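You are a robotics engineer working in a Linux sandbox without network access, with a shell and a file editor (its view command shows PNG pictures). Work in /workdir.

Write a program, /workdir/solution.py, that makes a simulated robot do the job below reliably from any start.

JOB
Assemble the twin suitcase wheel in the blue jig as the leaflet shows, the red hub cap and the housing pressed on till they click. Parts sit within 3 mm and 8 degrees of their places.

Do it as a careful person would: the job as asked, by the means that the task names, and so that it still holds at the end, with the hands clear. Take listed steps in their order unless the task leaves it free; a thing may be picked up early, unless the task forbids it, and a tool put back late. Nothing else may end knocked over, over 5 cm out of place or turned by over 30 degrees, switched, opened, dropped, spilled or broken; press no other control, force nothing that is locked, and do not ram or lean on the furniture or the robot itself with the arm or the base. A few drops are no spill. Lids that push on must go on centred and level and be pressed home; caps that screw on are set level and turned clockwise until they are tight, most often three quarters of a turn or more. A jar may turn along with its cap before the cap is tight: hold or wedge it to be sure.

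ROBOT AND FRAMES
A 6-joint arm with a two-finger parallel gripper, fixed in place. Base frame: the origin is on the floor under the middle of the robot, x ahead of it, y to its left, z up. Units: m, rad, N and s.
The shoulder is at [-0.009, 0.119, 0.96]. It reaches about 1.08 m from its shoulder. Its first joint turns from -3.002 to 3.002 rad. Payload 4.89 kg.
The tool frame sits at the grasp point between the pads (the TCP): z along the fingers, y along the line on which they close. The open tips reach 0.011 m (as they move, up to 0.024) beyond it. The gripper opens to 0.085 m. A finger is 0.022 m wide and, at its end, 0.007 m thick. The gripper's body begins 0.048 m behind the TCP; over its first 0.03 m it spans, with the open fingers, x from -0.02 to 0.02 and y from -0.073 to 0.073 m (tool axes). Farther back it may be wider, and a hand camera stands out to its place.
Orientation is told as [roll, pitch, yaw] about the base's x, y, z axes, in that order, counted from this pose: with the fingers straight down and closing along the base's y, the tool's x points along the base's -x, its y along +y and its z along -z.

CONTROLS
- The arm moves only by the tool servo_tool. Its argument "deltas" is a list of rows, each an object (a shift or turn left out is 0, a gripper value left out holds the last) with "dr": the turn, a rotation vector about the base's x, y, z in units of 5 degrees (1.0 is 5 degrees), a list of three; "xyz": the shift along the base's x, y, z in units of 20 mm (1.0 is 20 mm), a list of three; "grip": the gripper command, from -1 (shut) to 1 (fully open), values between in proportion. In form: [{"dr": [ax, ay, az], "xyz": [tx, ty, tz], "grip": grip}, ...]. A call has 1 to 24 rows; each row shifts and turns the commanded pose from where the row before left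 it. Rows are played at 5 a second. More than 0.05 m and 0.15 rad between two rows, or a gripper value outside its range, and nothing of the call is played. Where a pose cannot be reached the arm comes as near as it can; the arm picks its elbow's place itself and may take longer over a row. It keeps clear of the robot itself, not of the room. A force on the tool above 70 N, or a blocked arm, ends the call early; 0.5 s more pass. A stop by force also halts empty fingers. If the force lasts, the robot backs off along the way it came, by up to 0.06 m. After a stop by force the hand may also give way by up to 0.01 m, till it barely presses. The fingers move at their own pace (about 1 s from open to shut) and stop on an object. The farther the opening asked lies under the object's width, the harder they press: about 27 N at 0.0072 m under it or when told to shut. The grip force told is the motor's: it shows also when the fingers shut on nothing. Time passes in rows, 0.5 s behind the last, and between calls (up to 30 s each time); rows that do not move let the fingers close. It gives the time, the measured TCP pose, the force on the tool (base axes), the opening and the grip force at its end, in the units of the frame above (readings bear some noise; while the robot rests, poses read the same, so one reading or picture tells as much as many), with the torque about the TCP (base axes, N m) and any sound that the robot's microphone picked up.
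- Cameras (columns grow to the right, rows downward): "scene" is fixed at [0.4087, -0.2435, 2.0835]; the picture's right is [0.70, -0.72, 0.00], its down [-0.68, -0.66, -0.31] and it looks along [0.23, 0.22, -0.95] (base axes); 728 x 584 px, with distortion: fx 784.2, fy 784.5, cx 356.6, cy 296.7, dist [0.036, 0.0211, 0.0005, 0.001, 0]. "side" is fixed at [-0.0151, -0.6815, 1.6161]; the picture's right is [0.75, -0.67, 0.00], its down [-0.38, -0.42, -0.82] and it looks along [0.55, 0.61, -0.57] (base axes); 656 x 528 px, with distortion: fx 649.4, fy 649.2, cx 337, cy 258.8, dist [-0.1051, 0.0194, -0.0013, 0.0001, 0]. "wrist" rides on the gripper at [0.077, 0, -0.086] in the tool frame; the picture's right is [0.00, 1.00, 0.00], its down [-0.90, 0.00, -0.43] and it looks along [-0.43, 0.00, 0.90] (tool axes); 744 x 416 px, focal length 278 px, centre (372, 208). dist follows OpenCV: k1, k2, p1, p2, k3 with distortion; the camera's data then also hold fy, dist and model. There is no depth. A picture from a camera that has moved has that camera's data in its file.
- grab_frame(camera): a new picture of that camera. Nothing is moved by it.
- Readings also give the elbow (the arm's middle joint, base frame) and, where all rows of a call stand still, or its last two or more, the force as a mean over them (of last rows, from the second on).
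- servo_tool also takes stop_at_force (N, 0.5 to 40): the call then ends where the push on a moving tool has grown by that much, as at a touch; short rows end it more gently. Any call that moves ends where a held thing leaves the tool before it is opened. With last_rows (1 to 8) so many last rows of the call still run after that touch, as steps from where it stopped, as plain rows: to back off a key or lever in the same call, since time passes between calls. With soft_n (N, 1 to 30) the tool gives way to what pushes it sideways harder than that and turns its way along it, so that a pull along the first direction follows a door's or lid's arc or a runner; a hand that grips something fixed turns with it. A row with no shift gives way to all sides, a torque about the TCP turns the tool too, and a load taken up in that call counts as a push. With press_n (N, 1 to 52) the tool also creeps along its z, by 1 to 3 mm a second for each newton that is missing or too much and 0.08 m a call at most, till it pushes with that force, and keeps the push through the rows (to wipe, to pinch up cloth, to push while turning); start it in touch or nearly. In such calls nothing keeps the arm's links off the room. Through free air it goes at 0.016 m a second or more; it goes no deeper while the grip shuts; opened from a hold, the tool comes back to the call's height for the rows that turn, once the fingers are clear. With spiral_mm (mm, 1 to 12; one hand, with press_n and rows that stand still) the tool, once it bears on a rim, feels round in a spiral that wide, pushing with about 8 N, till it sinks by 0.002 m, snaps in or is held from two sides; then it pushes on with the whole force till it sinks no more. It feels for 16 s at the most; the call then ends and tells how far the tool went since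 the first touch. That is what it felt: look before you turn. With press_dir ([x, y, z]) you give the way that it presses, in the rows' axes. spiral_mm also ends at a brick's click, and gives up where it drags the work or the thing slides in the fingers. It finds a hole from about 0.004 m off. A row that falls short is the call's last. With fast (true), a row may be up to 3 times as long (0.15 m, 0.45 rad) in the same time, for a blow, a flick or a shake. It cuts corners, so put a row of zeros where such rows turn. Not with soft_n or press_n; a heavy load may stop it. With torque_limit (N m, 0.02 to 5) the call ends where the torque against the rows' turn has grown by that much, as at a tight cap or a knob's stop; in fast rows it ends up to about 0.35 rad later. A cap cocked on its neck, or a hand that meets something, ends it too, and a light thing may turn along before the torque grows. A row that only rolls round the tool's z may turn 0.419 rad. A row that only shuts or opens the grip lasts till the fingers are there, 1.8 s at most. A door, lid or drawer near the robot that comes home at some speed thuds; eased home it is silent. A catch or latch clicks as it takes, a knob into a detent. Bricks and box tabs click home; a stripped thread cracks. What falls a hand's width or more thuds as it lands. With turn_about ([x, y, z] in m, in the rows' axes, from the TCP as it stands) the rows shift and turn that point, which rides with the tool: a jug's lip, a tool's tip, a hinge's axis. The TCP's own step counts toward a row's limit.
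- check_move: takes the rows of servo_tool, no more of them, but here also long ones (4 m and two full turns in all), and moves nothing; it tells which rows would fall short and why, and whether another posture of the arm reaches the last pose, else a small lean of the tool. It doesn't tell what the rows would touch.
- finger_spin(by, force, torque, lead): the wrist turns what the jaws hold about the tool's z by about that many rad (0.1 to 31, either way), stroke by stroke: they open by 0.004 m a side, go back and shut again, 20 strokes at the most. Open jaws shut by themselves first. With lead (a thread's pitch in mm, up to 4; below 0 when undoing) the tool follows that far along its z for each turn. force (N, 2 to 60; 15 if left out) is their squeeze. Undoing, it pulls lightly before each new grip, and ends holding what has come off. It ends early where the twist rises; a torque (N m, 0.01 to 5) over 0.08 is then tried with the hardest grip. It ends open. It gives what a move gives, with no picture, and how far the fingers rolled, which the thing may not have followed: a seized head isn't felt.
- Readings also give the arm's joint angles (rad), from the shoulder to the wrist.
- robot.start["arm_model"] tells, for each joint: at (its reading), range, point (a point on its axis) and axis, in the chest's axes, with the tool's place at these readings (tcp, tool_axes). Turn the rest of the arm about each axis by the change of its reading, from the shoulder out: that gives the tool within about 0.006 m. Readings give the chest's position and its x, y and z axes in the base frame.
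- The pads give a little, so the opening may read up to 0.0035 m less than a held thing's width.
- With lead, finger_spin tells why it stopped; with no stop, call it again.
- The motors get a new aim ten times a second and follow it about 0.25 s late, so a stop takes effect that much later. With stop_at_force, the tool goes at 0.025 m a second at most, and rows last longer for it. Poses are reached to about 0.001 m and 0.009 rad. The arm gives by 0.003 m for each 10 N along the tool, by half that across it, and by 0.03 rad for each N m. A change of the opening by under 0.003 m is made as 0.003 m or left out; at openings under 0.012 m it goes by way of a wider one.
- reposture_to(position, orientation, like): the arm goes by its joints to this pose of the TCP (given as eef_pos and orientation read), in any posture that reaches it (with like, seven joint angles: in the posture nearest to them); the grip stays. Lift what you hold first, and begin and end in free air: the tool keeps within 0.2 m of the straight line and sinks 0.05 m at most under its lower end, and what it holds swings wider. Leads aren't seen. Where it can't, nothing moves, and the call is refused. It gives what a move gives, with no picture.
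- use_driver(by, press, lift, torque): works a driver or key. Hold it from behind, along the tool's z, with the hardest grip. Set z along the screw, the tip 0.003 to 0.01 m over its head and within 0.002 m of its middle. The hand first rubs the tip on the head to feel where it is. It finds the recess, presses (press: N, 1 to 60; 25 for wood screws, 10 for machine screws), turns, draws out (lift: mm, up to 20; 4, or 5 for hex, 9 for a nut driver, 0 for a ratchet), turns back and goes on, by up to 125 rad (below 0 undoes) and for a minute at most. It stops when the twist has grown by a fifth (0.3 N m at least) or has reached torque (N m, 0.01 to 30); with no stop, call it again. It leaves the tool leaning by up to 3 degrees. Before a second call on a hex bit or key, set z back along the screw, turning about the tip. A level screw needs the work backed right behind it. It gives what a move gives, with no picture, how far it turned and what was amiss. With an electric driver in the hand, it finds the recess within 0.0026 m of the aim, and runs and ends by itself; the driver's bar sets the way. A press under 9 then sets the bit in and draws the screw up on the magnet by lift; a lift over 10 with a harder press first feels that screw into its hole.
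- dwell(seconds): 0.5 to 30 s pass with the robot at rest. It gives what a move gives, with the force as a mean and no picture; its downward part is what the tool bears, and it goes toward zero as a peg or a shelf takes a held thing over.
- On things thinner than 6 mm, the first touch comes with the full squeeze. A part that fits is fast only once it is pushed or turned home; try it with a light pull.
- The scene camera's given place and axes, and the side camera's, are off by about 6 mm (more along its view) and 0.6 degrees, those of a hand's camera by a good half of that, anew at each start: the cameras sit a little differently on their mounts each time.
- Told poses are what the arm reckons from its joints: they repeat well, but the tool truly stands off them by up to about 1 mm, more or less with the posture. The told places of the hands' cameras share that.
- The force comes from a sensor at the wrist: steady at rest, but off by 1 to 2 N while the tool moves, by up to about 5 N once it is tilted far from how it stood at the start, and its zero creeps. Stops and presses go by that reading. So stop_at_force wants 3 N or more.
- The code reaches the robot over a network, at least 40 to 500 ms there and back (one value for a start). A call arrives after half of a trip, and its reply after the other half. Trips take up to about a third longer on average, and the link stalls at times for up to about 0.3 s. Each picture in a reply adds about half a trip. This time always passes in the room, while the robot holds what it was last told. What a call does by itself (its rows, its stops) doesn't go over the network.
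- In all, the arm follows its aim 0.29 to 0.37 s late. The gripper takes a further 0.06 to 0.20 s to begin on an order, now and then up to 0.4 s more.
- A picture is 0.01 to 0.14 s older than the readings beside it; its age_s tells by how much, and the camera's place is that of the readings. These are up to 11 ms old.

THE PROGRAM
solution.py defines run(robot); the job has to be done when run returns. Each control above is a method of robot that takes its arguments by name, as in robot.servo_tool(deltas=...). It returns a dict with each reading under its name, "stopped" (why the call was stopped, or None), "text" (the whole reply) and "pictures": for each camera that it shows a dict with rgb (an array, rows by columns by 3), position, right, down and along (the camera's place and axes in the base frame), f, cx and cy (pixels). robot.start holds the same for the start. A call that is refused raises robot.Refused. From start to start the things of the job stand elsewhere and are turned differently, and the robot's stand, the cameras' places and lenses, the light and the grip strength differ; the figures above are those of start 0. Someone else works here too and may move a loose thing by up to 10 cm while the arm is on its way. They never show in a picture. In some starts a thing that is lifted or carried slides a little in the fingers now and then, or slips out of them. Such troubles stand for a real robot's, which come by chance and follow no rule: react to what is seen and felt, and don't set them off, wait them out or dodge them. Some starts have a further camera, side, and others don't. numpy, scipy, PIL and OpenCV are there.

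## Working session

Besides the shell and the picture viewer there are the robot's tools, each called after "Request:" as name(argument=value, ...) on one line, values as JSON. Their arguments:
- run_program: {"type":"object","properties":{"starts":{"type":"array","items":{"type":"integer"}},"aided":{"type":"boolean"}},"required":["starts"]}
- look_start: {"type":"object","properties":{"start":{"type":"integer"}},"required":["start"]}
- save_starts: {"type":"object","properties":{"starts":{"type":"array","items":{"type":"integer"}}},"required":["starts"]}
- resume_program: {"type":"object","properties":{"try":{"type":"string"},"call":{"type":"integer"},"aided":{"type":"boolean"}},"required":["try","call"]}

Start 0 reads:
time_s: 0.0
eef_pos: [0.3712, 0.3365, 1.0414]
orientation: [0.002, 0.002, -0.002]
ft_force: [0.0, 0.0, 0.0]
ft_torque: [0.0, 0.0, 0.0]
gripper_width: 0.0851
grasp_force: 0.1
joint angles: [0.527, -0.096, 0.0, 1.923, 1.827, 1.569, 0.529]
elbow: [0.0209, -0.0149, 1.3828]
chest position: [-0.0001, -0.0, 0.9599]
chest axes: [[1.0, 0.0, 0.0], [0.0, 1.0, 0.0], [0.0, 0.0, 1.0]]
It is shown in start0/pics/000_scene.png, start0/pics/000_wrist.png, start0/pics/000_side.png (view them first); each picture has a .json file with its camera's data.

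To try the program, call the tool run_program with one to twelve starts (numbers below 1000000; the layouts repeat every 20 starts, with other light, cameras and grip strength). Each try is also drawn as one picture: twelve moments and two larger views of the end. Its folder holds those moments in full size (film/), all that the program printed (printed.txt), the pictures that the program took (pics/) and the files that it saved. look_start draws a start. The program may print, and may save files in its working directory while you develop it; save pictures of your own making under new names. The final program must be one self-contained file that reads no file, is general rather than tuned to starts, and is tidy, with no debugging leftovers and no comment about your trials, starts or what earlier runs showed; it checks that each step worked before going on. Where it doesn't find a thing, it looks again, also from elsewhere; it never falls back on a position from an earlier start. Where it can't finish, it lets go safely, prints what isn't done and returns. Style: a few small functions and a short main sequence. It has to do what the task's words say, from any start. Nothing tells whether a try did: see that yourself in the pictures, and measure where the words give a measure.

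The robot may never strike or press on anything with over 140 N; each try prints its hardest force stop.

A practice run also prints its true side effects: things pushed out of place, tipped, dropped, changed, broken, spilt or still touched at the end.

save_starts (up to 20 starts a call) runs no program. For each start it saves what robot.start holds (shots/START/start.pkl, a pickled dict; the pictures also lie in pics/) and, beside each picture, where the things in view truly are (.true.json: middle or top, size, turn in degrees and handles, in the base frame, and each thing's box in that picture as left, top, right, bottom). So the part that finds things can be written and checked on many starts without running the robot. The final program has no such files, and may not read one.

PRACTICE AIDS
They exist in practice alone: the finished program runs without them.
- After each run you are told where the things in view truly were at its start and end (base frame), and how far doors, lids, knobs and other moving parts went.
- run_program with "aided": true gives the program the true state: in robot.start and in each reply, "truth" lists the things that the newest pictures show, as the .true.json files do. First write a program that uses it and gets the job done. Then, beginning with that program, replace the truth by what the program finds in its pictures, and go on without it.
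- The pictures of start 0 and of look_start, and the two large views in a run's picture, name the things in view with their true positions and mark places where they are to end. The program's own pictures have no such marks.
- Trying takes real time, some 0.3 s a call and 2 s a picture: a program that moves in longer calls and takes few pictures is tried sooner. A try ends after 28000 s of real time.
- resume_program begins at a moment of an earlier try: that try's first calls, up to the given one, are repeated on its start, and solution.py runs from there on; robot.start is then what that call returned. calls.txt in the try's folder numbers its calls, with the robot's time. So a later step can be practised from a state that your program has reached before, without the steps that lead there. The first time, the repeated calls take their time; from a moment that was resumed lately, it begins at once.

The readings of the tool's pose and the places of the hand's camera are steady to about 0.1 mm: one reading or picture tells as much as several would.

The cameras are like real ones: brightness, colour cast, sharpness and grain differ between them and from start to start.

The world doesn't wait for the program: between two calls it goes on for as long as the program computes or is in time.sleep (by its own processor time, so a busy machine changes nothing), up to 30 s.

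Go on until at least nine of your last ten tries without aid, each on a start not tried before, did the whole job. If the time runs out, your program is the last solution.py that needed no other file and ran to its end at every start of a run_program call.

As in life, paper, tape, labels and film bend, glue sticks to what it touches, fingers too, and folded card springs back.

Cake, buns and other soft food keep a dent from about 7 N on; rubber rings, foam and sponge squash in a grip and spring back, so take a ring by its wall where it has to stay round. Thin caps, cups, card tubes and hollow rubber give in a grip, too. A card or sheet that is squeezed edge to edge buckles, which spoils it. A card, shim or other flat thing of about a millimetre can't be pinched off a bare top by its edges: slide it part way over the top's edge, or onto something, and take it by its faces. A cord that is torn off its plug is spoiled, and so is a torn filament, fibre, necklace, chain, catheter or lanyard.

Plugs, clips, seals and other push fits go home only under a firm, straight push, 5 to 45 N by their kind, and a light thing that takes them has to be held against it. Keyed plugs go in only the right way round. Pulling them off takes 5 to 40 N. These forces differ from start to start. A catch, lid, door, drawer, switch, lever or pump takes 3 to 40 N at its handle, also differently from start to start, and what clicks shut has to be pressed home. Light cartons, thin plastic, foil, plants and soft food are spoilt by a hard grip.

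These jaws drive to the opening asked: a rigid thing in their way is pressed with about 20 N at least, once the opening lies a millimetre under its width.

```bash
cd /workdir && ls -laR . | head -50 && cat start0/pics/*.json; nproc; free -g; python3 -V
```

```text
.:
total 16
drwxr-xr-x  4 agent agent 4096 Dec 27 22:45 .
drwxr-xr-x 22 root  root  4096 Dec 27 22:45 ..
drwxr-xr-x  2 agent agent 4096 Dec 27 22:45 pics
drwxr-xr-x  3 agent agent 4096 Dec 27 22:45 start0

./pics:
total 8
drwxr-xr-x 2 agent agent 4096 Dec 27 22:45 .
drwxr-xr-x 4 agent agent 4096 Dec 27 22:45 ..

./start0:
total 12
drwxr-xr-x 3 agent agent 4096 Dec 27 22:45 .
drwxr-xr-x 4 agent agent 4096 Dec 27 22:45 ..
drwxr-xr-x 2 agent agent 4096 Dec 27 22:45 pics

./start0/pics:
total 1460
drwxr-xr-x 2 agent agent   4096 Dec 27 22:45 .
drwxr-xr-x 3 agent agent   4096 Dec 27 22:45 ..
-rw-r--r-- 1 agent agent    272 Jan  1  1970 000_scene.json
-rw-r--r-- 1 agent agent 542859 Jan  1  1970 000_scene.png
-rw-r--r-- 1 agent agent    279 Jan  1  1970 000_side.json
-rw-r--r-- 1 agent agent 500398 Jan  1  1970 000_side.png
-rw-r--r-- 1 agent agent    196 Jan  1  1970 000_wrist.json
-rw-r--r-- 1 agent agent 423432 Jan  1  1970 000_wrist.png
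{"position": [0.4087, -0.2435, 2.0835], "right": [0.6986, -0.7155, 0.0], "down": [-0.6791, -0.6631, -0.3149], "along": [0.2253, 0.22, -0.9491], "f": 784.2, "cx": 356.6, "cy": 296.7, "fy": 784.5, "dist": [0.036, 0.0211, 0.0005, 0.001, 0], "model": "radial", "age_s": 0.037}{"position": [-0.0151, -0.6815, 1.6161], "right": [0.7456, -0.6664, 0.0], "down": [-0.3779, -0.4228, -0.8237], "along": [0.5489, 0.6141, -0.5671], "f": 649.4, "cx": 337.0, "cy": 258.8, "fy": 649.2, "dist": [-0.1051, 0.0194, -0.0013, 0.0001, 0], "model": "radial", "age_s": 0.098}{"position": [0.2946, 0.3368, 1.1287], "right": [0.0025, 1.0, 0.0002], "down": [0.9032, -0.0023, 0.4294], "along": [0.4294, -0.0009, -0.9032], "f": 278.0, "cx": 372.0, "cy": 208.0, "age_s": 0.031}2
               total        used        free      shared  buff/cache   available
Mem:               3           0           3           0           0           3
Swap:              0           0           0
Python 3.13.15
```

View /workdir/start0/pics/000_scene.png

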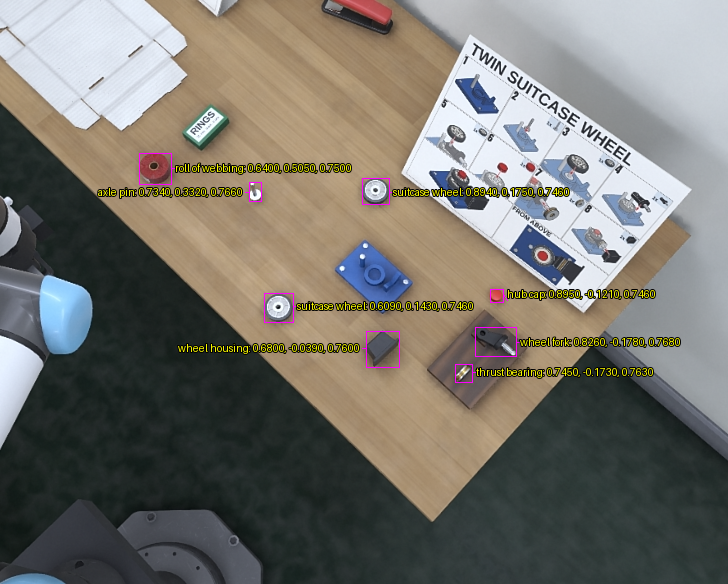

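View /workdir/start0/pics/000_wrist.png

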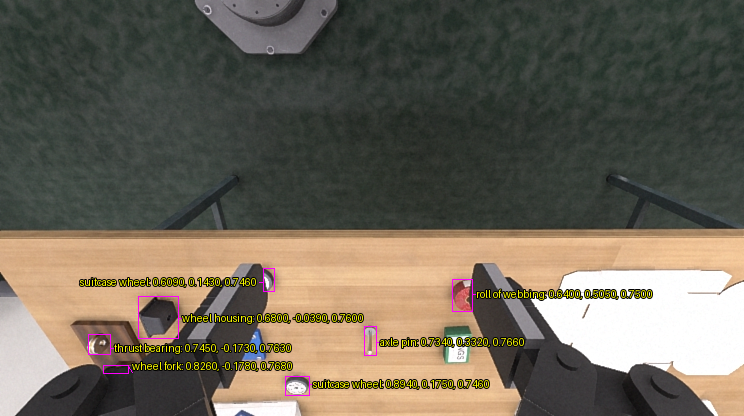

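View /workdir/start0/pics/000_side.png

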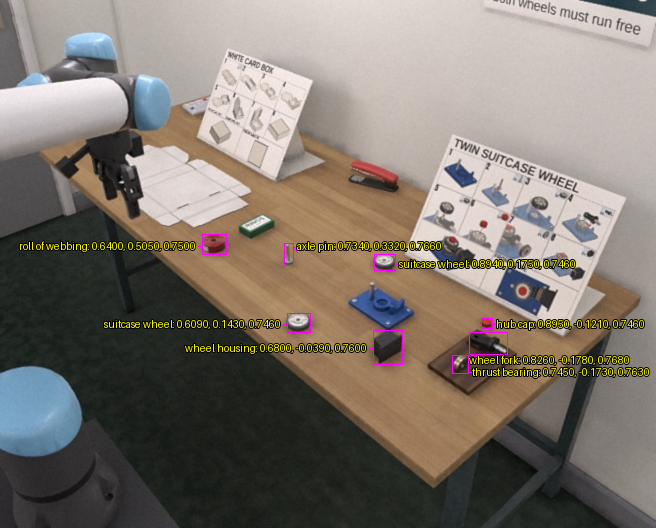

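Request:
save_starts(starts=[0,1,2,3,4,5,6,7,8,9,10,11,12,13,14,15,16,17,18,19])

```text
shots/0: start.pkl, pics/000_scene.true.json, pics/000_wrist.true.json, pics/000_side.true.json
shots/1: start.pkl, pics/000_scene.true.json, pics/000_wrist.true.json, pics/000_side.true.json
shots/2: start.pkl, pics/000_scene.true.json, pics/000_wrist.true.json, pics/000_side.true.json
shots/3: start.pkl, pics/000_scene.true.json, pics/000_wrist.true.json, pics/000_side.true.json
shots/4: start.pkl, pics/000_scene.true.json, pics/000_wrist.true.json, pics/000_side.true.json
shots/5: start.pkl, pics/000_scene.true.json, pics/000_wrist.true.json, pics/000_side.true.json
shots/6: start.pkl, pics/000_scene.true.json, pics/000_wrist.true.json, pics/000_side.true.json
shots/7: start.pkl, pics/000_scene.true.json, pics/000_wrist.true.json, pics/000_side.true.json
shots/8: start.pkl, pics/000_scene.true.json, pics/000_wrist.true.json, pics/000_side.true.json
shots/9: start.pkl, pics/000_scene.true.json, pics/000_wrist.true.json, pics/000_side.true.json
shots/10: start.pkl, pics/000_scene.true.json, pics/000_wrist.true.json, pics/000_side.true.json
shots/11: start.pkl, pics/000_scene.true.json, pics/000_wrist.true.json, pics/000_side.true.json
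shots/12: start.pkl, pics/000_scene.true.json, pics/000_wrist.true.json, pics/000_side.true.json
shots/13: start.pkl, pics/000_scene.true.json, pics/000_wrist.true.json, pics/000_side.true.json
shots/14: start.pkl, pics/000_scene.true.json, pics/000_wrist.true.json, pics/000_side.true.json
shots/15: start.pkl, pics/000_scene.true.json, pics/000_wrist.true.json, pics/000_side.true.json
shots/16: start.pkl, pics/000_scene.true.json, pics/000_wrist.true.json, pics/000_side.true.json
shots/17: start.pkl, pics/000_scene.true.json, pics/000_wrist.true.json, pics/000_side.true.json
shots/18: start.pkl, pics/000_scene.true.json, pics/000_wrist.true.json, pics/000_side.true.json
shots/19: start.pkl, pics/000_scene.true.json, pics/000_wrist.true.json, pics/000_side.true.json
```

```bash
cd /workdir && ls -R shots/0; cat shots/0/pics/000_scene.true.json; python3 -c "
import pickle
d=pickle.load(open('shots/0/start.pkl','rb'))
for k,v in d.items():
    if k!='pictures': print(k,':',v)
for k,v in d['pictures'].items(): print(k,{a:(b if a!='rgb' else b.shape) for a,b in v.items()})
"; pip list 2>/dev/null
```

```text
shots/0:
pics
start.pkl

shots/0/pics:
000_scene.json
000_scene.png
000_scene.true.json
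000_side.json
000_side.png
000_side.true.json
000_wrist.json
000_wrist.png
000_wrist.true.json
{"time_s": 0.0, "things": [{"name": "axle pin", "centre": [0.734, 0.332, 0.766], "size": [0.022, 0.022, 0.052], "yaw": 91.0, "tilt": 0, "foot_top_z": [0.74, 0.792], "box": [249, 182, 261, 201]}, {"name": "suitcase wheel", "centre": [0.894, 0.175, 0.746], "size": [0.049, 0.049, 0.013], "yaw": 126.0, "tilt": 0, "foot_top_z": [0.74, 0.753], "box": [362, 178, 389, 204]}, {"name": "suitcase wheel", "centre": [0.609, 0.143, 0.746], "size": [0.049, 0.049, 0.013], "yaw": 150.0, "tilt": 0, "foot_top_z": [0.74, 0.753], "box": [264, 293, 293, 322]}, {"name": "wheel fork", "centre": [0.826, -0.178, 0.768], "size": [0.037, 0.032, 0.074], "yaw": 0.0, "tilt": 90, "foot_top_z": [0.752, 0.784], "box": [475, 327, 516, 356]}, {"name": "thrust bearing", "centre": [0.745, -0.173, 0.763], "size": [0.033, 0.033, 0.01], "yaw": 0.0, "tilt": 90, "foot_top_z": [0.746, 0.779], "box": [455, 364, 472, 382]}, {"name": "hub cap", "centre": [0.895, -0.121, 0.746], "size": [0.022, 0.022, 0.011], "yaw": 17.0, "tilt": 0, "foot_top_z": [0.74, 0.751], "box": [490, 289, 503, 302]}, {"name": "wheel housing", "centre": [0.68, -0.039, 0.76], "size": [0.058, 0.04, 0.032], "yaw": -3.0, "tilt": 90, "foot_top_z": [0.74, 0.78], "box": [366, 331, 399, 367]}, {"name": "roll of webbing", "centre": [0.64, 0.505, 0.75], "size": [0.052, 0.052, 0.02], "yaw": -90.0, "tilt": 0, "foot_top_z": [0.74, 0.76], "box": [139, 153, 171, 184]}]}stopped : None
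text : time_s: 0.0
eef_pos: [0.3712, 0.3365, 1.0414]
orientation: [0.002, 0.002, -0.002]
ft_force: [0.0, 0.0, 0.0]
ft_torque: [0.0, 0.0, 0.0]
gripper_width: 0.0851
grasp_force: 0.1
joint angles: [0.527, -0.096, 0.0, 1.923, 1.827, 1.569, 0.529]
elbow: [0.0209, -0.0149, 1.3828]
chest position: [-0.0001, -0.0, 0.9599]
chest axes: [[1.0, 0.0, 0.0], [0.0, 1.0, 0.0], [0.0, 0.0, 1.0]]
time_s : 0.0
eef_pos : [0.3712, 0.3365, 1.0414]
orientation : [0.002, 0.002, -0.002]
ft_force : [0.0, 0.0, 0.0]
ft_torque : [0.0, 0.0, 0.0]
gripper_width : 0.0851
grasp_force : 0.1
joint angles : [0.527, -0.096, 0.0, 1.923, 1.827, 1.569, 0.529]
elbow : [0.0209, -0.0149, 1.3828]
chest position : [-0.0001, -0.0, 0.9599]
chest axes : [[1.0, 0.0, 0.0], [0.0, 1.0, 0.0], [0.0, 0.0, 1.0]]
arm_model : {'at': [0.52639, -0.09652, 0.0, 1.92353, 1.82649, 1.56888, 0.52796], 'range': [[-2.96706, 2.96706], [-1.65806, 1.95477], [0.0, 0.0], [0.03491, 2.86234], [-1.15192, 4.76475], [-2.96706, 2.96706], [-3.05433, 3.05433]], 'point': [[0.06, 0.0, 0.0], [-0.0093, 0.1193, 0.0], [-0.0093, 0.1193, 0.0], [0.0211, -0.0145, 0.423], [0.3489, 0.176, 0.3237], [0.2851, 0.2858, 0.3237], [0.3715, 0.3362, 0.2237]], 'axis': [[0.0, 0.0, 1.0], [-0.5025, 0.8646, 0.0], [0.0, 0.0, 0.0], [-0.5025, 0.8646, 0.0], [0.5025, -0.8646, 0.0], [-0.8646, -0.5025, 0.0005], [-0.0013, 0.0014, -1.0]], 'slides': [False, False, False, False, False, False, False], 'tcp': [0.3713, 0.3364, 0.0816], 'tool_axes': [[-1.0, 0.0015, 0.0013], [0.0015, 1.0, 0.0013], [-0.0013, 0.0014, -1.0]]}
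scene {'position': array([ 0.4087, -0.2435,  2.0835]), 'right': array([ 0.6986, -0.7155,  0.    ]), 'down': array([-0.6791, -0.6631, -0.3149]), 'along': array([ 0.2253,  0.22  , -0.9491]), 'f': 784.2, 'cx': 356.6, 'cy': 296.7, 'fy': 784.5, 'dist': array([0.036 , 0.0211, 0.0005, 0.001 , 0.    ]), 'model': 'radial', 'age_s': 0.037, 'rgb': (584, 728, 3)}
wrist {'position': array([0.2946, 0.3368, 1.1287]), 'right': array([2.5e-03, 1.0e+00, 2.0e-04]), 'down': array([ 0.9032, -0.0023,  0.4294]), 'along': array([ 4.294e-01, -9.000e-04, -9.032e-01]), 'f': 278.0, 'cx': 372.0, 'cy': 208.0, 'age_s': 0.031, 'rgb': (416, 744, 3)}
side {'position': array([-0.0151, -0.6815,  1.6161]), 'right': array([ 0.7456, -0.6664,  0.    ]), 'down': array([-0.3779, -0.4228, -0.8237]), 'along': array([ 0.5489,  0.6141, -0.5671]), 'f': 649.4, 'cx': 337.0, 'cy': 258.8, 'fy': 649.2, 'dist': array([-1.051e-01,  1.940e-02, -1.300e-03,  1.000e-04,  0.000e+00]), 'model': 'radial', 'age_s': 0.098, 'rgb': (528, 656, 3)}
```

```bash
cd /workdir && mkdir -p dev view && python3 -c "
import pickle,json,cv2,numpy as np
for s in range(20):
    d=pickle.load(open(f'shots/{s}/start.pkl','rb'))
    t=json.load(open(f'shots/{s}/pics/000_scene.true.json'))
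    print(s,d['eef_pos'],d['orientation'],d['chest position'],d['arm_model']['point'][1],list(d['pictures']), d['pictures']['scene']['position'],d['pictures']['scene']['rgb'].shape,d['pictures']['wrist']['rgb'].shape,d['pictures']['wrist']['f'])
    for th in t['things']: print('    ',th['name'],th['centre'],th['size'],th['yaw'],th['tilt'],th['foot_top_z'])
ims=[]
for s in range(20):
    im=cv2.imread(f'shots/{s}/pics/000_scene.png'); im=cv2.resize(im,(728,584)); cv2.putText(im,str(s),(10,30),0,1,(0,255,255),2); ims.append(im)
for k in range(5):
    cv2.imwrite(f'view/scenes{k}.png',np.vstack([np.hstack(ims[4*k:4*k+2]),np.hstack(ims[4*k+2:4*k+4])]))
"
```

```text
0 [0.3712, 0.3365, 1.0414] [0.002, 0.002, -0.002] [-0.0001, -0.0, 0.9599] [-0.0093, 0.1193, 0.0] ['scene', 'wrist', 'side'] [ 0.4087 -0.2435  2.0835] (584, 728, 3) (416, 744, 3) 278.0
     axle pin [0.734, 0.332, 0.766] [0.022, 0.022, 0.052] 91.0 0 [0.74, 0.792]
     suitcase wheel [0.894, 0.175, 0.746] [0.049, 0.049, 0.013] 126.0 0 [0.74, 0.753]
     suitcase wheel [0.609, 0.143, 0.746] [0.049, 0.049, 0.013] 150.0 0 [0.74, 0.753]
     wheel fork [0.826, -0.178, 0.768] [0.037, 0.032, 0.074] 0.0 90 [0.752, 0.784]
     thrust bearing [0.745, -0.173, 0.763] [0.033, 0.033, 0.01] 0.0 90 [0.746, 0.779]
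     hub cap [0.895, -0.121, 0.746] [0.022, 0.022, 0.011] 17.0 0 [0.74, 0.751]
     wheel housing [0.68, -0.039, 0.76] [0.058, 0.04, 0.032] -3.0 90 [0.74, 0.78]
     roll of webbing [0.64, 0.505, 0.75] [0.052, 0.052, 0.02] -90.0 0 [0.74, 0.76]
1 [0.6206, 0.0842, 1.0978] [0.0, 0.003, 0.001] [0.0, -0.0, 0.96] [0.0724, 0.1374, 0.0] ['scene', 'wrist', 'side'] [0.8187 0.1325 1.7682] (584, 728, 3) (416, 744, 3) 278.0
     axle pin [0.596, 0.167, 0.766] [0.022, 0.022, 0.052] 38.0 0 [0.74, 0.792]
     suitcase wheel [0.719, 0.128, 0.746] [0.049, 0.049, 0.013] 6.0 0 [0.74, 0.753]
     suitcase wheel [0.569, 0.089, 0.746] [0.049, 0.049, 0.013] 79.0 0 [0.74, 0.753]
     wheel fork [0.797, -0.203, 0.768] [0.037, 0.032, 0.074] 7.0 90 [0.752, 0.784]
     thrust bearing [0.715, -0.209, 0.763] [0.033, 0.033, 0.01] 7.0 90 [0.746, 0.779]
     hub cap [0.625, 0.007, 0.746] [0.022, 0.022, 0.011] 117.0 0 [0.74, 0.751]
     wheel housing [0.598, -0.073, 0.76] [0.058, 0.04, 0.032] -20.0 90 [0.74, 0.78]
2 [0.4855, -0.3374, 1.0195] [0.0, 0.0, 0.0] [0.0001, 0.0001, 0.9599] [0.1698, 0.0837, 0.0] ['scene', 'wrist', 'side'] [ 0.4391 -0.0378  1.8229] (584, 728, 3) (416, 744, 3) 278.0
     axle pin [0.569, 0.015, 0.766] [0.022, 0.022, 0.052] 17.0 0 [0.74, 0.792]
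     suitcase wheel [0.883, 0.072, 0.746] [0.049, 0.049, 0.013] 0.0 0 [0.74, 0.753]
     suitcase wheel [0.636, 0.228, 0.746] [0.049, 0.049, 0.013] 5.0 0 [0.74, 0.753]
     wheel fork [0.832, -0.087, 0.768] [0.037, 0.032, 0.074] -6.0 90 [0.752, 0.784]
     thrust bearing [0.752, -0.073, 0.763] [0.033, 0.033, 0.01] -6.0 90 [0.746, 0.779]
     hub cap [0.905, -0.065, 0.746] [0.022, 0.022, 0.011] 28.0 0 [0.74, 0.751]
     wheel housing [0.633, -0.036, 0.76] [0.058, 0.04, 0.032] -17.0 90 [0.74, 0.78]
3 [0.472, 0.2294, 1.0372] [0.0, 0.0, 0.004] [0.0001, 0.0001, 0.9601] [0.03, 0.1347, 0.0] ['scene', 'wrist', 'side'] [0.473  0.0906 1.7621] (584, 728, 3) (416, 744, 3) 278.0
     axle pin [0.495, 0.05, 0.766] [0.022, 0.022, 0.052] 99.0 0 [0.74, 0.792]
     suitcase wheel [0.599, 0.246, 0.746] [0.049, 0.049, 0.013] 8.0 0 [0.74, 0.753]
     suitcase wheel [0.8, 0.266, 0.746] [0.049, 0.049, 0.013] -143.0 0 [0.74, 0.753]
     wheel fork [0.799, -0.132, 0.768] [0.037, 0.032, 0.074] 14.0 90 [0.752, 0.784]
     thrust bearing [0.719, -0.148, 0.763] [0.033, 0.033, 0.01] 14.0 90 [0.746, 0.779]
     hub cap [0.819, 0.0, 0.746] [0.022, 0.022, 0.011] 30.0 0 [0.74, 0.751]
     wheel housing [0.573, -0.009, 0.76] [0.058, 0.04, 0.032] 12.0 90 [0.74, 0.78]
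     roll of webbing [0.59, 0.505, 0.75] [0.052, 0.052, 0.02] -90.0 0 [0.74, 0.76]
4 [0.6341, -0.0548, 1.0783] [0.0, 0.0, 0.0] [0.0001, -0.0001, 0.9604] [0.1047, 0.1305, 0.0] ['scene', 'wrist', 'side'] [ 0.9446 -0.0457  1.6793] (584, 728, 3) (416, 744, 3) 278.0
     axle pin [0.612, -0.022, 0.766] [0.022, 0.022, 0.052] -154.0 0 [0.74, 0.792]
     suitcase wheel [0.83, -0.046, 0.746] [0.049, 0.049, 0.013] -28.0 0 [0.74, 0.753]
     suitcase wheel [0.771, 0.193, 0.746] [0.049, 0.049, 0.013] -134.0 0 [0.74, 0.753]
     wheel fork [0.774, -0.174, 0.768] [0.037, 0.032, 0.074] 0.0 90 [0.752, 0.784]
     thrust bearing [0.692, -0.169, 0.763] [0.033, 0.033, 0.01] 0.0 90 [0.746, 0.779]
     hub cap [0.835, 0.036, 0.746] [0.022, 0.022, 0.011] 44.0 0 [0.74, 0.751]
     wheel housing [0.717, -0.264, 0.76] [0.058, 0.04, 0.032] -16.0 90 [0.74, 0.78]
     fork rest [0.732, -0.169, 0.751] [0.1, 0.15, 0.022] -90.0 0 [0.74, 0.762]
5 [0.5664, 0.2257, 1.0383] [0.0, 0.0, 0.0] [0.0001, -0.0001, 0.9601] [0.0359, 0.1359, 0.0] ['scene', 'wrist', 'side'] [0.5052 0.2468 1.7447] (584, 728, 3) (416, 744, 3) 278.0
     axle pin [0.691, 0.291, 0.766] [0.022, 0.022, 0.052] -128.0 0 [0.74, 0.792]
     suitcase wheel [0.565, 0.298, 0.746] [0.049, 0.049, 0.013] -19.0 0 [0.74, 0.753]
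     suitcase wheel [0.837, 0.225, 0.746] [0.049, 0.049, 0.013] 158.0 0 [0.74, 0.753]
     wheel fork [0.765, -0.037, 0.768] [0.037, 0.032, 0.074] 11.0 90 [0.752, 0.784]
     thrust bearing [0.684, -0.047, 0.763] [0.033, 0.033, 0.01] 11.0 90 [0.746, 0.779]
     hub cap [0.772, 0.052, 0.746] [0.022, 0.022, 0.011] 160.0 0 [0.74, 0.751]
     wheel housing [0.556, 0.098, 0.76] [0.058, 0.04, 0.032] 28.0 90 [0.74, 0.78]
     fork rest [0.724, -0.04, 0.751] [0.1, 0.15, 0.022] -79.0 0 [0.74, 0.762]
6 [0.4866, 0.3804, 1.0211] [0.0, 0.0, 0.0] [0.0001, -0.0, 0.96] [-0.0051, 0.1217, 0.0] ['scene', 'wrist', 'side'] [ 0.6483 -0.014   1.7513] (584, 728, 3) (416, 744, 3) 278.0
     axle pin [0.684, 0.187, 0.766] [0.022, 0.022, 0.052] 143.0 0 [0.74, 0.792]
     suitcase wheel [0.512, 0.13, 0.746] [0.049, 0.049, 0.013] -83.0 0 [0.74, 0.753]
     suitcase wheel [0.761, 0.125, 0.746] [0.049, 0.049, 0.013] -138.0 0 [0.74, 0.753]
     wheel fork [0.747, -0.188, 0.768] [0.037, 0.032, 0.074] -27.0 90 [0.752, 0.784]
     thrust bearing [0.677, -0.146, 0.763] [0.033, 0.033, 0.01] -27.0 90 [0.746, 0.779]
     hub cap [0.795, 0.27, 0.746] [0.022, 0.022, 0.011] 134.0 0 [0.74, 0.751]
     wheel housing [0.554, -0.099, 0.76] [0.058, 0.04, 0.032] 20.0 90 [0.74, 0.78]
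     roll of webbing [0.54, 0.505, 0.75] [0.052, 0.052, 0.02] -90.0 0 [0.74, 0.76]
     packet of rings [0.665, 0.5, 0.75] [0.08, 0.046, 0.02] 4.0 0 [0.74, 0.76]Traceback (most recent call last):
  File "<string>", line 7, in <module>
    for th in t['things']: print('    ',th['name'],th['centre'],th['size'],th['yaw'],th['tilt'],th['foot_top_z'])
                                                                ~~^^^^^^^^
KeyError: 'size'
```

```bash
cd /workdir && python3 -c "
import pickle,json,cv2,numpy as np
for s in range(6,20):
    d=pickle.load(open(f'shots/{s}/start.pkl','rb'))
    t=json.load(open(f'shots/{s}/pics/000_scene.true.json'))
    print(s,d['eef_pos'],d['arm_model']['point'][0],list(d['pictures']), d['pictures']['scene']['position'],d['pictures']['scene']['f'])
    for th in t['things']: 
        if 'size' in th: print('    ',th['name'],th['centre'],th['size'],th['yaw'],th['tilt'],th['foot_top_z'])
        else: print('    ',th)
ims=[]
for s in range(20):
    im=cv2.imread(f'shots/{s}/pics/000_scene.png'); im=cv2.resize(im,(728,584)); cv2.putText(im,str(s),(10,30),0,1,(0,255,255),2); ims.append(im)
for k in range(5):
    cv2.imwrite(f'view/scenes{k}.png',np.vstack([np.hstack(ims[4*k:4*k+2]),np.hstack(ims[4*k+2:4*k+4])]))
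"; grep -ho '"name": "[^"]*"' shots/*/pics/*.true.json | sort | uniq -c
```

```text
6 [0.4866, 0.3804, 1.0211] [0.06, 0.0, 0.0] ['scene', 'wrist', 'side'] [ 0.6483 -0.014   1.7513] 642.1
     axle pin [0.684, 0.187, 0.766] [0.022, 0.022, 0.052] 143.0 0 [0.74, 0.792]
     suitcase wheel [0.512, 0.13, 0.746] [0.049, 0.049, 0.013] -83.0 0 [0.74, 0.753]
     suitcase wheel [0.761, 0.125, 0.746] [0.049, 0.049, 0.013] -138.0 0 [0.74, 0.753]
     wheel fork [0.747, -0.188, 0.768] [0.037, 0.032, 0.074] -27.0 90 [0.752, 0.784]
     thrust bearing [0.677, -0.146, 0.763] [0.033, 0.033, 0.01] -27.0 90 [0.746, 0.779]
     hub cap [0.795, 0.27, 0.746] [0.022, 0.022, 0.011] 134.0 0 [0.74, 0.751]
     wheel housing [0.554, -0.099, 0.76] [0.058, 0.04, 0.032] 20.0 90 [0.74, 0.78]
     roll of webbing [0.54, 0.505, 0.75] [0.052, 0.052, 0.02] -90.0 0 [0.74, 0.76]
     packet of rings [0.665, 0.5, 0.75] [0.08, 0.046, 0.02] 4.0 0 [0.74, 0.76]
     {'name': 'white card box inner wall', 'centre': [0.635, 0.639, 0.741], 'handles': [[0.635, 0.622, 0.741]], 'moves': 'turns', 'axis': [-1.0, 0.0, 0.0], 'pivot': [0.635, 0.664, 0.741], 'now': -0.0, 'shut_open': [90.0, 0.0]}
     {'name': 'white card box left front ear', 'centre': [0.518, 0.696, 0.741], 'handles': [[0.528, 0.673, 0.741]], 'moves': 'turns', 'axis': [-1.0, 0.0, 0.0], 'pivot': [0.517, 0.725, 0.741], 'now': -0.0, 'shut_open': [90.0, 0.0]}
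     {'name': 'white card box wall top', 'centre': [0.635, 0.667, 0.741], 'moves': 'turns', 'axis': [-1.0, 0.0, 0.0], 'pivot': [0.635, 0.671, 0.741], 'now': -0.0, 'shut_open': [90.0, 0.0]}
     {'name': 'white card box front wall', 'centre': [0.635, 0.696, 0.741], 'moves': 'turns', 'axis': [-1.0, 0.0, 0.0], 'pivot': [0.635, 0.722, 0.741], 'now': -0.0, 'shut_open': [90.0, 0.0]}
7 [0.5352, -0.2973, 1.0206] [0.06, 0.0, 0.0] ['scene', 'wrist', 'side'] [0.32   0.4028 2.1263] 784.2
     axle pin [0.795, 0.031, 0.766] [0.022, 0.022, 0.052] 110.0 0 [0.74, 0.792]
     suitcase wheel [0.751, 0.246, 0.746] [0.049, 0.049, 0.013] -58.0 0 [0.74, 0.753]
     suitcase wheel [0.494, 0.107, 0.746] [0.049, 0.049, 0.013] -10.0 0 [0.74, 0.753]
     wheel fork [0.735, -0.089, 0.768] [0.037, 0.032, 0.074] -1.0 90 [0.752, 0.784]
     thrust bearing [0.654, -0.082, 0.763] [0.033, 0.033, 0.01] -1.0 90 [0.746, 0.779]
     hub cap [0.6, -0.212, 0.746] [0.022, 0.022, 0.011] 16.0 0 [0.74, 0.751]
     wheel housing [0.539, -0.117, 0.76] [0.058, 0.04, 0.032] 2.0 90 [0.74, 0.78]
     fork rest [0.694, -0.083, 0.751] [0.1, 0.15, 0.022] -91.0 0 [0.74, 0.762]
8 [0.629, 0.1312, 1.0654] [0.06, 0.0, 0.0] ['scene', 'wrist', 'side'] [ 0.6994 -0.1803  2.105 ] 784.2
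     axle pin [0.799, -0.059, 0.766] [0.022, 0.022, 0.052] 102.0 0 [0.74, 0.792]
     suitcase wheel [0.667, 0.097, 0.746] [0.049, 0.049, 0.013] 117.0 0 [0.74, 0.753]
     suitcase wheel [0.714, -0.14, 0.746] [0.049, 0.049, 0.013] 142.0 0 [0.74, 0.753]
     wheel fork [0.784, -0.286, 0.768] [0.037, 0.032, 0.074] -15.0 90 [0.752, 0.784]
     thrust bearing [0.706, -0.26, 0.763] [0.033, 0.033, 0.01] -15.0 90 [0.746, 0.779]
     hub cap [0.488, -0.187, 0.746] [0.022, 0.022, 0.011] -166.0 0 [0.74, 0.751]
     wheel housing [0.569, -0.107, 0.76] [0.058, 0.04, 0.032] 28.0 90 [0.74, 0.78]
     packet of rings [0.665, 0.4, 0.75] [0.08, 0.046, 0.02] 4.0 0 [0.74, 0.76]
     leaflet [0.952, -0.001, 0.873] [0.42, 0.193, 0.265] -91.0 0 [0.74, 1.005]
     roll of webbing [0.54, 0.405, 0.75] [0.052, 0.052, 0.02] -90.0 0 [0.74, 0.76]
9 [0.5687, -0.2248, 1.0204] [0.06, 0.0, 0.0] ['scene', 'wrist', 'side'] [0.4753 0.0056 1.7599] 553.3
     axle pin [0.541, 0.076, 0.766] [0.022, 0.022, 0.052] 102.0 0 [0.74, 0.792]
     suitcase wheel [0.68, 0.184, 0.746] [0.049, 0.049, 0.013] -57.0 0 [0.74, 0.753]
     suitcase wheel [0.522, 0.137, 0.746] [0.049, 0.049, 0.013] 93.0 0 [0.74, 0.753]
     wheel fork [0.771, -0.173, 0.768] [0.037, 0.032, 0.074] -17.0 90 [0.752, 0.784]
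     thrust bearing [0.695, -0.144, 0.763] [0.033, 0.033, 0.01] -17.0 90 [0.746, 0.779]
     hub cap [0.589, 0.022, 0.746] [0.022, 0.022, 0.011] 105.0 0 [0.74, 0.751]
     wheel housing [0.542, -0.103, 0.76] [0.058, 0.04, 0.032] -32.0 90 [0.74, 0.78]
     fork rest [0.733, -0.156, 0.751] [0.1, 0.15, 0.022] -107.0 0 [0.74, 0.762]
10 [0.4022, -0.4444, 1.0272] [0.06, 0.0, 0.0] ['scene', 'wrist', 'side'] [ 0.3857 -0.0233  1.7142] 724.2
     axle pin [0.732, 0.082, 0.766] [0.022, 0.022, 0.052] 47.0 0 [0.74, 0.792]
     suitcase wheel [0.871, -0.04, 0.746] [0.049, 0.049, 0.013] 157.0 0 [0.74, 0.753]
     suitcase wheel [0.824, 0.075, 0.746] [0.049, 0.049, 0.013] 79.0 0 [0.74, 0.753]
     wheel fork [0.865, -0.277, 0.768] [0.037, 0.032, 0.074] -13.0 90 [0.752, 0.784]
     thrust bearing [0.787, -0.253, 0.763] [0.033, 0.033, 0.01] -13.0 90 [0.746, 0.779]
     hub cap [0.694, -0.146, 0.746] [0.022, 0.022, 0.011] -121.0 0 [0.74, 0.751]
     wheel housing [0.661, -0.232, 0.76] [0.058, 0.04, 0.032] 20.0 90 [0.74, 0.78]
11 [0.5352, 0.1661, 1.0455] [0.06, 0.0, 0.0] ['scene', 'wrist', 'side'] [ 0.379  -0.2598  1.7271] 660.3
     axle pin [0.841, 0.014, 0.766] [0.022, 0.022, 0.052] 133.0 0 [0.74, 0.792]
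     suitcase wheel [0.616, -0.137, 0.746] [0.049, 0.049, 0.013] 173.0 0 [0.74, 0.753]
     suitcase wheel [0.616, 0.071, 0.746] [0.049, 0.049, 0.013] 37.0 0 [0.74, 0.753]
     wheel fork [0.818, -0.22, 0.768] [0.037, 0.032, 0.074] -21.0 90 [0.752, 0.784]
     thrust bearing [0.744, -0.187, 0.763] [0.033, 0.033, 0.01] -21.0 90 [0.746, 0.779]
     hub cap [0.559, -0.27, 0.746] [0.022, 0.022, 0.011] -126.0 0 [0.74, 0.751]
     wheel housing [0.527, -0.103, 0.76] [0.058, 0.04, 0.032] -1.0 90 [0.74, 0.78]
     roll of webbing [0.59, 0.455, 0.75] [0.052, 0.052, 0.02] -90.0 0 [0.74, 0.76]
     packet of rings [0.715, 0.45, 0.75] [0.08, 0.046, 0.02] 4.0 0 [0.74, 0.76]
12 [0.5913, -0.244, 1.087] [0.06, 0.0, 0.0] ['scene', 'wrist', 'side'] [0.5995 0.0726 1.7347] 702.3
     axle pin [0.829, 0.112, 0.766] [0.022, 0.022, 0.052] -100.0 0 [0.74, 0.792]
     suitcase wheel [0.863, -0.094, 0.746] [0.049, 0.049, 0.013] -8.0 0 [0.74, 0.753]
     suitcase wheel [0.83, 0.233, 0.746] [0.049, 0.049, 0.013] 72.0 0 [0.74, 0.753]
     wheel fork [0.887, -0.214, 0.768] [0.037, 0.032, 0.074] -2.0 90 [0.752, 0.784]
     thrust bearing [0.806, -0.205, 0.763] [0.033, 0.033, 0.01] -2.0 90 [0.746, 0.779]
     hub cap [0.748, 0.297, 0.746] [0.022, 0.022, 0.011] -150.0 0 [0.74, 0.751]
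     wheel housing [0.704, -0.098, 0.76] [0.058, 0.04, 0.032] -28.0 90 [0.74, 0.78]
     fork rest [0.846, -0.207, 0.751] [0.1, 0.15, 0.022] -92.0 0 [0.74, 0.762]
13 [0.5417, -0.144, 1.1028] [0.06, 0.0, 0.0] ['scene', 'wrist', 'side'] [0.3399 0.1654 1.6783] 610.8
     axle pin [0.823, 0.184, 0.766] [0.022, 0.022, 0.052] -114.0 0 [0.74, 0.792]
     suitcase wheel [0.572, 0.118, 0.746] [0.049, 0.049, 0.013] 102.0 0 [0.74, 0.753]
     suitcase wheel [0.795, 0.016, 0.746] [0.049, 0.049, 0.013] 138.0 0 [0.74, 0.753]
     wheel fork [0.764, -0.122, 0.768] [0.037, 0.032, 0.074] -2.0 90 [0.752, 0.784]
     thrust bearing [0.683, -0.114, 0.763] [0.033, 0.033, 0.01] -2.0 90 [0.746, 0.779]
     hub cap [0.61, 0.033, 0.746] [0.022, 0.022, 0.011] 30.0 0 [0.74, 0.751]
     wheel housing [0.542, 0.009, 0.76] [0.058, 0.04, 0.032] -5.0 90 [0.74, 0.78]
     fork rest [0.723, -0.116, 0.751] [0.1, 0.15, 0.022] -92.0 0 [0.74, 0.762]
14 [0.5722, 0.2751, 1.0049] [0.06, 0.0, 0.0] ['scene', 'wrist', 'side'] [0.8612 0.0979 1.6994] 769.6
     axle pin [0.553, 0.347, 0.766] [0.022, 0.022, 0.052] 32.0 0 [0.74, 0.792]
     suitcase wheel [0.595, 0.003, 0.746] [0.049, 0.049, 0.013] 84.0 0 [0.74, 0.753]
     suitcase wheel [0.715, 0.326, 0.746] [0.049, 0.049, 0.013] 26.0 0 [0.74, 0.753]
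     wheel fork [0.699, -0.136, 0.768] [0.037, 0.032, 0.074] -5.0 90 [0.752, 0.784]
     thrust bearing [0.618, -0.124, 0.763] [0.033, 0.033, 0.01] -5.0 90 [0.746, 0.779]
     hub cap [0.489, -0.179, 0.746] [0.022, 0.022, 0.011] -154.0 0 [0.74, 0.751]
     wheel housing [0.482, -0.009, 0.76] [0.058, 0.04, 0.032] 10.0 90 [0.74, 0.78]
     roll of webbing [0.54, 0.555, 0.75] [0.052, 0.052, 0.02] -90.0 0 [0.74, 0.76]
     packet of rings [0.665, 0.55, 0.75] [0.08, 0.046, 0.02] 4.0 0 [0.74, 0.76]
     leaflet [0.918, 0.093, 0.873] [0.42, 0.193, 0.265] -103.0 0 [0.74, 1.005]
15 [0.515, 0.2205, 1.0084] [0.06, 0.0, 0.0] ['scene', 'wrist', 'side'] [ 0.3293 -0.3904  2.0644] 784.2
     axle pin [0.549, -0.165, 0.766] [0.022, 0.022, 0.052] -21.0 0 [0.74, 0.792]
     suitcase wheel [0.637, 0.03, 0.746] [0.049, 0.049, 0.013] 87.0 0 [0.74, 0.753]
     suitcase wheel [0.573, 0.112, 0.746] [0.049, 0.049, 0.013] 166.0 0 [0.74, 0.753]
     wheel fork [0.816, -0.22, 0.768] [0.037, 0.032, 0.074] 14.0 90 [0.752, 0.784]
     thrust bearing [0.736, -0.236, 0.763] [0.033, 0.033, 0.01] 14.0 90 [0.746, 0.779]
     hub cap [0.819, 0.099, 0.746] [0.022, 0.022, 0.011] -48.0 0 [0.74, 0.751]
     wheel housing [0.588, -0.23, 0.76] [0.058, 0.04, 0.032] 10.0 90 [0.74, 0.78]
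     roll of webbing [0.59, 0.405, 0.75] [0.052, 0.052, 0.02] -90.0 0 [0.74, 0.76]
     packet of rings [0.715, 0.4, 0.75] [0.08, 0.046, 0.02] 4.0 0 [0.74, 0.76]
     {'name': 'white card box inner wall', 'centre': [0.685, 0.539, 0.741], 'handles': [[0.685, 0.522, 0.741]], 'moves': 'turns', 'axis': [-1.0, 0.0, 0.0], 'pivot': [0.685, 0.564, 0.741], 'now': -0.0, 'shut_open': [90.0, 0.0], 'box': [153, 27, 204, 76]}
16 [0.5394, 0.0265, 1.105] [0.06, 0.0, 0.0] ['scene', 'wrist', 'side'] [0.7687 0.1703 1.7598] 666.2
     axle pin [0.86, 0.068, 0.766] [0.022, 0.022, 0.052] 64.0 0 [0.74, 0.792]
     suitcase wheel [0.621, 0.151, 0.746] [0.049, 0.049, 0.013] 55.0 0 [0.74, 0.753]
     suitcase wheel [0.886, 0.226, 0.746] [0.049, 0.049, 0.013] 97.0 0 [0.74, 0.753]
     wheel fork [0.831, -0.062, 0.768] [0.037, 0.032, 0.074] 3.0 90 [0.752, 0.784]
     thrust bearing [0.75, -0.061, 0.763] [0.033, 0.033, 0.01] 3.0 90 [0.746, 0.779]
     hub cap [0.913, 0.029, 0.746] [0.022, 0.022, 0.011] -177.0 0 [0.74, 0.751]
     wheel housing [0.641, 0.035, 0.76] [0.058, 0.04, 0.032] 21.0 90 [0.74, 0.78]
     fork rest [0.79, -0.059, 0.751] [0.1, 0.15, 0.022] -87.0 0 [0.74, 0.762]
17 [0.5486, 0.1482, 1.0924] [0.06, 0.0, 0.0] ['scene', 'wrist', 'side'] [ 0.4384 -0.0698  1.7417] 598.0
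     axle pin [0.649, 0.12, 0.766] [0.022, 0.022, 0.052] 148.0 0 [0.74, 0.792]
     suitcase wheel [0.529, 0.013, 0.746] [0.049, 0.049, 0.013] 43.0 0 [0.74, 0.753]
     suitcase wheel [0.563, -0.101, 0.746] [0.049, 0.049, 0.013] 18.0 0 [0.74, 0.753]
     wheel fork [0.706, -0.208, 0.768] [0.037, 0.032, 0.074] 8.0 90 [0.752, 0.784]
     thrust bearing [0.624, -0.214, 0.763] [0.033, 0.033, 0.01] 8.0 90 [0.746, 0.779]
     hub cap [0.485, -0.092, 0.746] [0.022, 0.022, 0.011] -80.0 0 [0.74, 0.751]
     wheel housing [0.483, -0.17, 0.76] [0.058, 0.04, 0.032] -2.0 90 [0.74, 0.78]
18 [0.5764, 0.1148, 1.0155] [0.06, 0.0, 0.0] ['scene', 'wrist', 'side'] [ 0.782 -0.022  2.059] 784.2
     axle pin [0.742, -0.022, 0.766] [0.022, 0.022, 0.052] 137.0 0 [0.74, 0.792]
     suitcase wheel [0.699, 0.262, 0.746] [0.049, 0.049, 0.013] 157.0 0 [0.74, 0.753]
     suitcase wheel [0.494, 0.021, 0.746] [0.049, 0.049, 0.013] 101.0 0 [0.74, 0.753]
     wheel fork [0.739, -0.12, 0.768] [0.037, 0.032, 0.074] 2.0 90 [0.752, 0.784]
     thrust bearing [0.657, -0.118, 0.763] [0.033, 0.033, 0.01] 2.0 90 [0.746, 0.779]
     hub cap [0.676, 0.327, 0.746] [0.022, 0.022, 0.011] -63.0 0 [0.74, 0.751]
     wheel housing [0.529, -0.098, 0.76] [0.058, 0.04, 0.032] -26.0 90 [0.74, 0.78]
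     fork rest [0.697, -0.116, 0.751] [0.1, 0.15, 0.022] -88.0 0 [0.74, 0.762]
     leaflet [0.922, 0.093, 0.873] [0.42, 0.193, 0.265] -87.0 0 [0.74, 1.005]
19 [0.508, 0.2859, 1.029] [0.06, 0.0, 0.0] ['scene', 'wrist', 'side'] [0.4333 0.0612 1.7677] 593.7
     axle pin [0.676, 0.233, 0.766] [0.022, 0.022, 0.052] -70.0 0 [0.74, 0.792]
     suitcase wheel [0.535, 0.214, 0.746] [0.049, 0.049, 0.013] 10.0 0 [0.74, 0.753]
     suitcase wheel [0.494, 0.066, 0.746] [0.049, 0.049, 0.013] 2.0 0 [0.74, 0.753]
     wheel fork [0.773, -0.013, 0.768] [0.037, 0.032, 0.074] 21.0 90 [0.752, 0.784]
     thrust bearing [0.695, -0.037, 0.763] [0.033, 0.033, 0.01] 21.0 90 [0.746, 0.779]
     hub cap [0.596, 0.328, 0.746] [0.022, 0.022, 0.011] 175.0 0 [0.74, 0.751]
     wheel housing [0.531, -0.03, 0.76] [0.058, 0.04, 0.032] -36.0 90 [0.74, 0.78]
     roll of webbing [0.54, 0.555, 0.75] [0.052, 0.052, 0.02] -90.0 0 [0.74, 0.76]
     packet of rings [0.665, 0.55, 0.75] [0.08, 0.046, 0.02] 4.0 0 [0.74, 0.76]
     60 "name": "axle pin"
     24 "name": "fork rest"
     60 "name": "hub cap"
      9 "name": "leaflet"
     18 "name": "packet of rings"
     24 "name": "roll of webbing"
    120 "name": "suitcase wheel"
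     60 "name": "thrust bearing"
     60 "name": "wheel fork"
     60 "name": "wheel housing"
      3 "name": "white card box front wall"
      6 "name": "white card box inner wall"
      3 "name": "white card box left front ear"
      3 "name": "white card box wall top"
```

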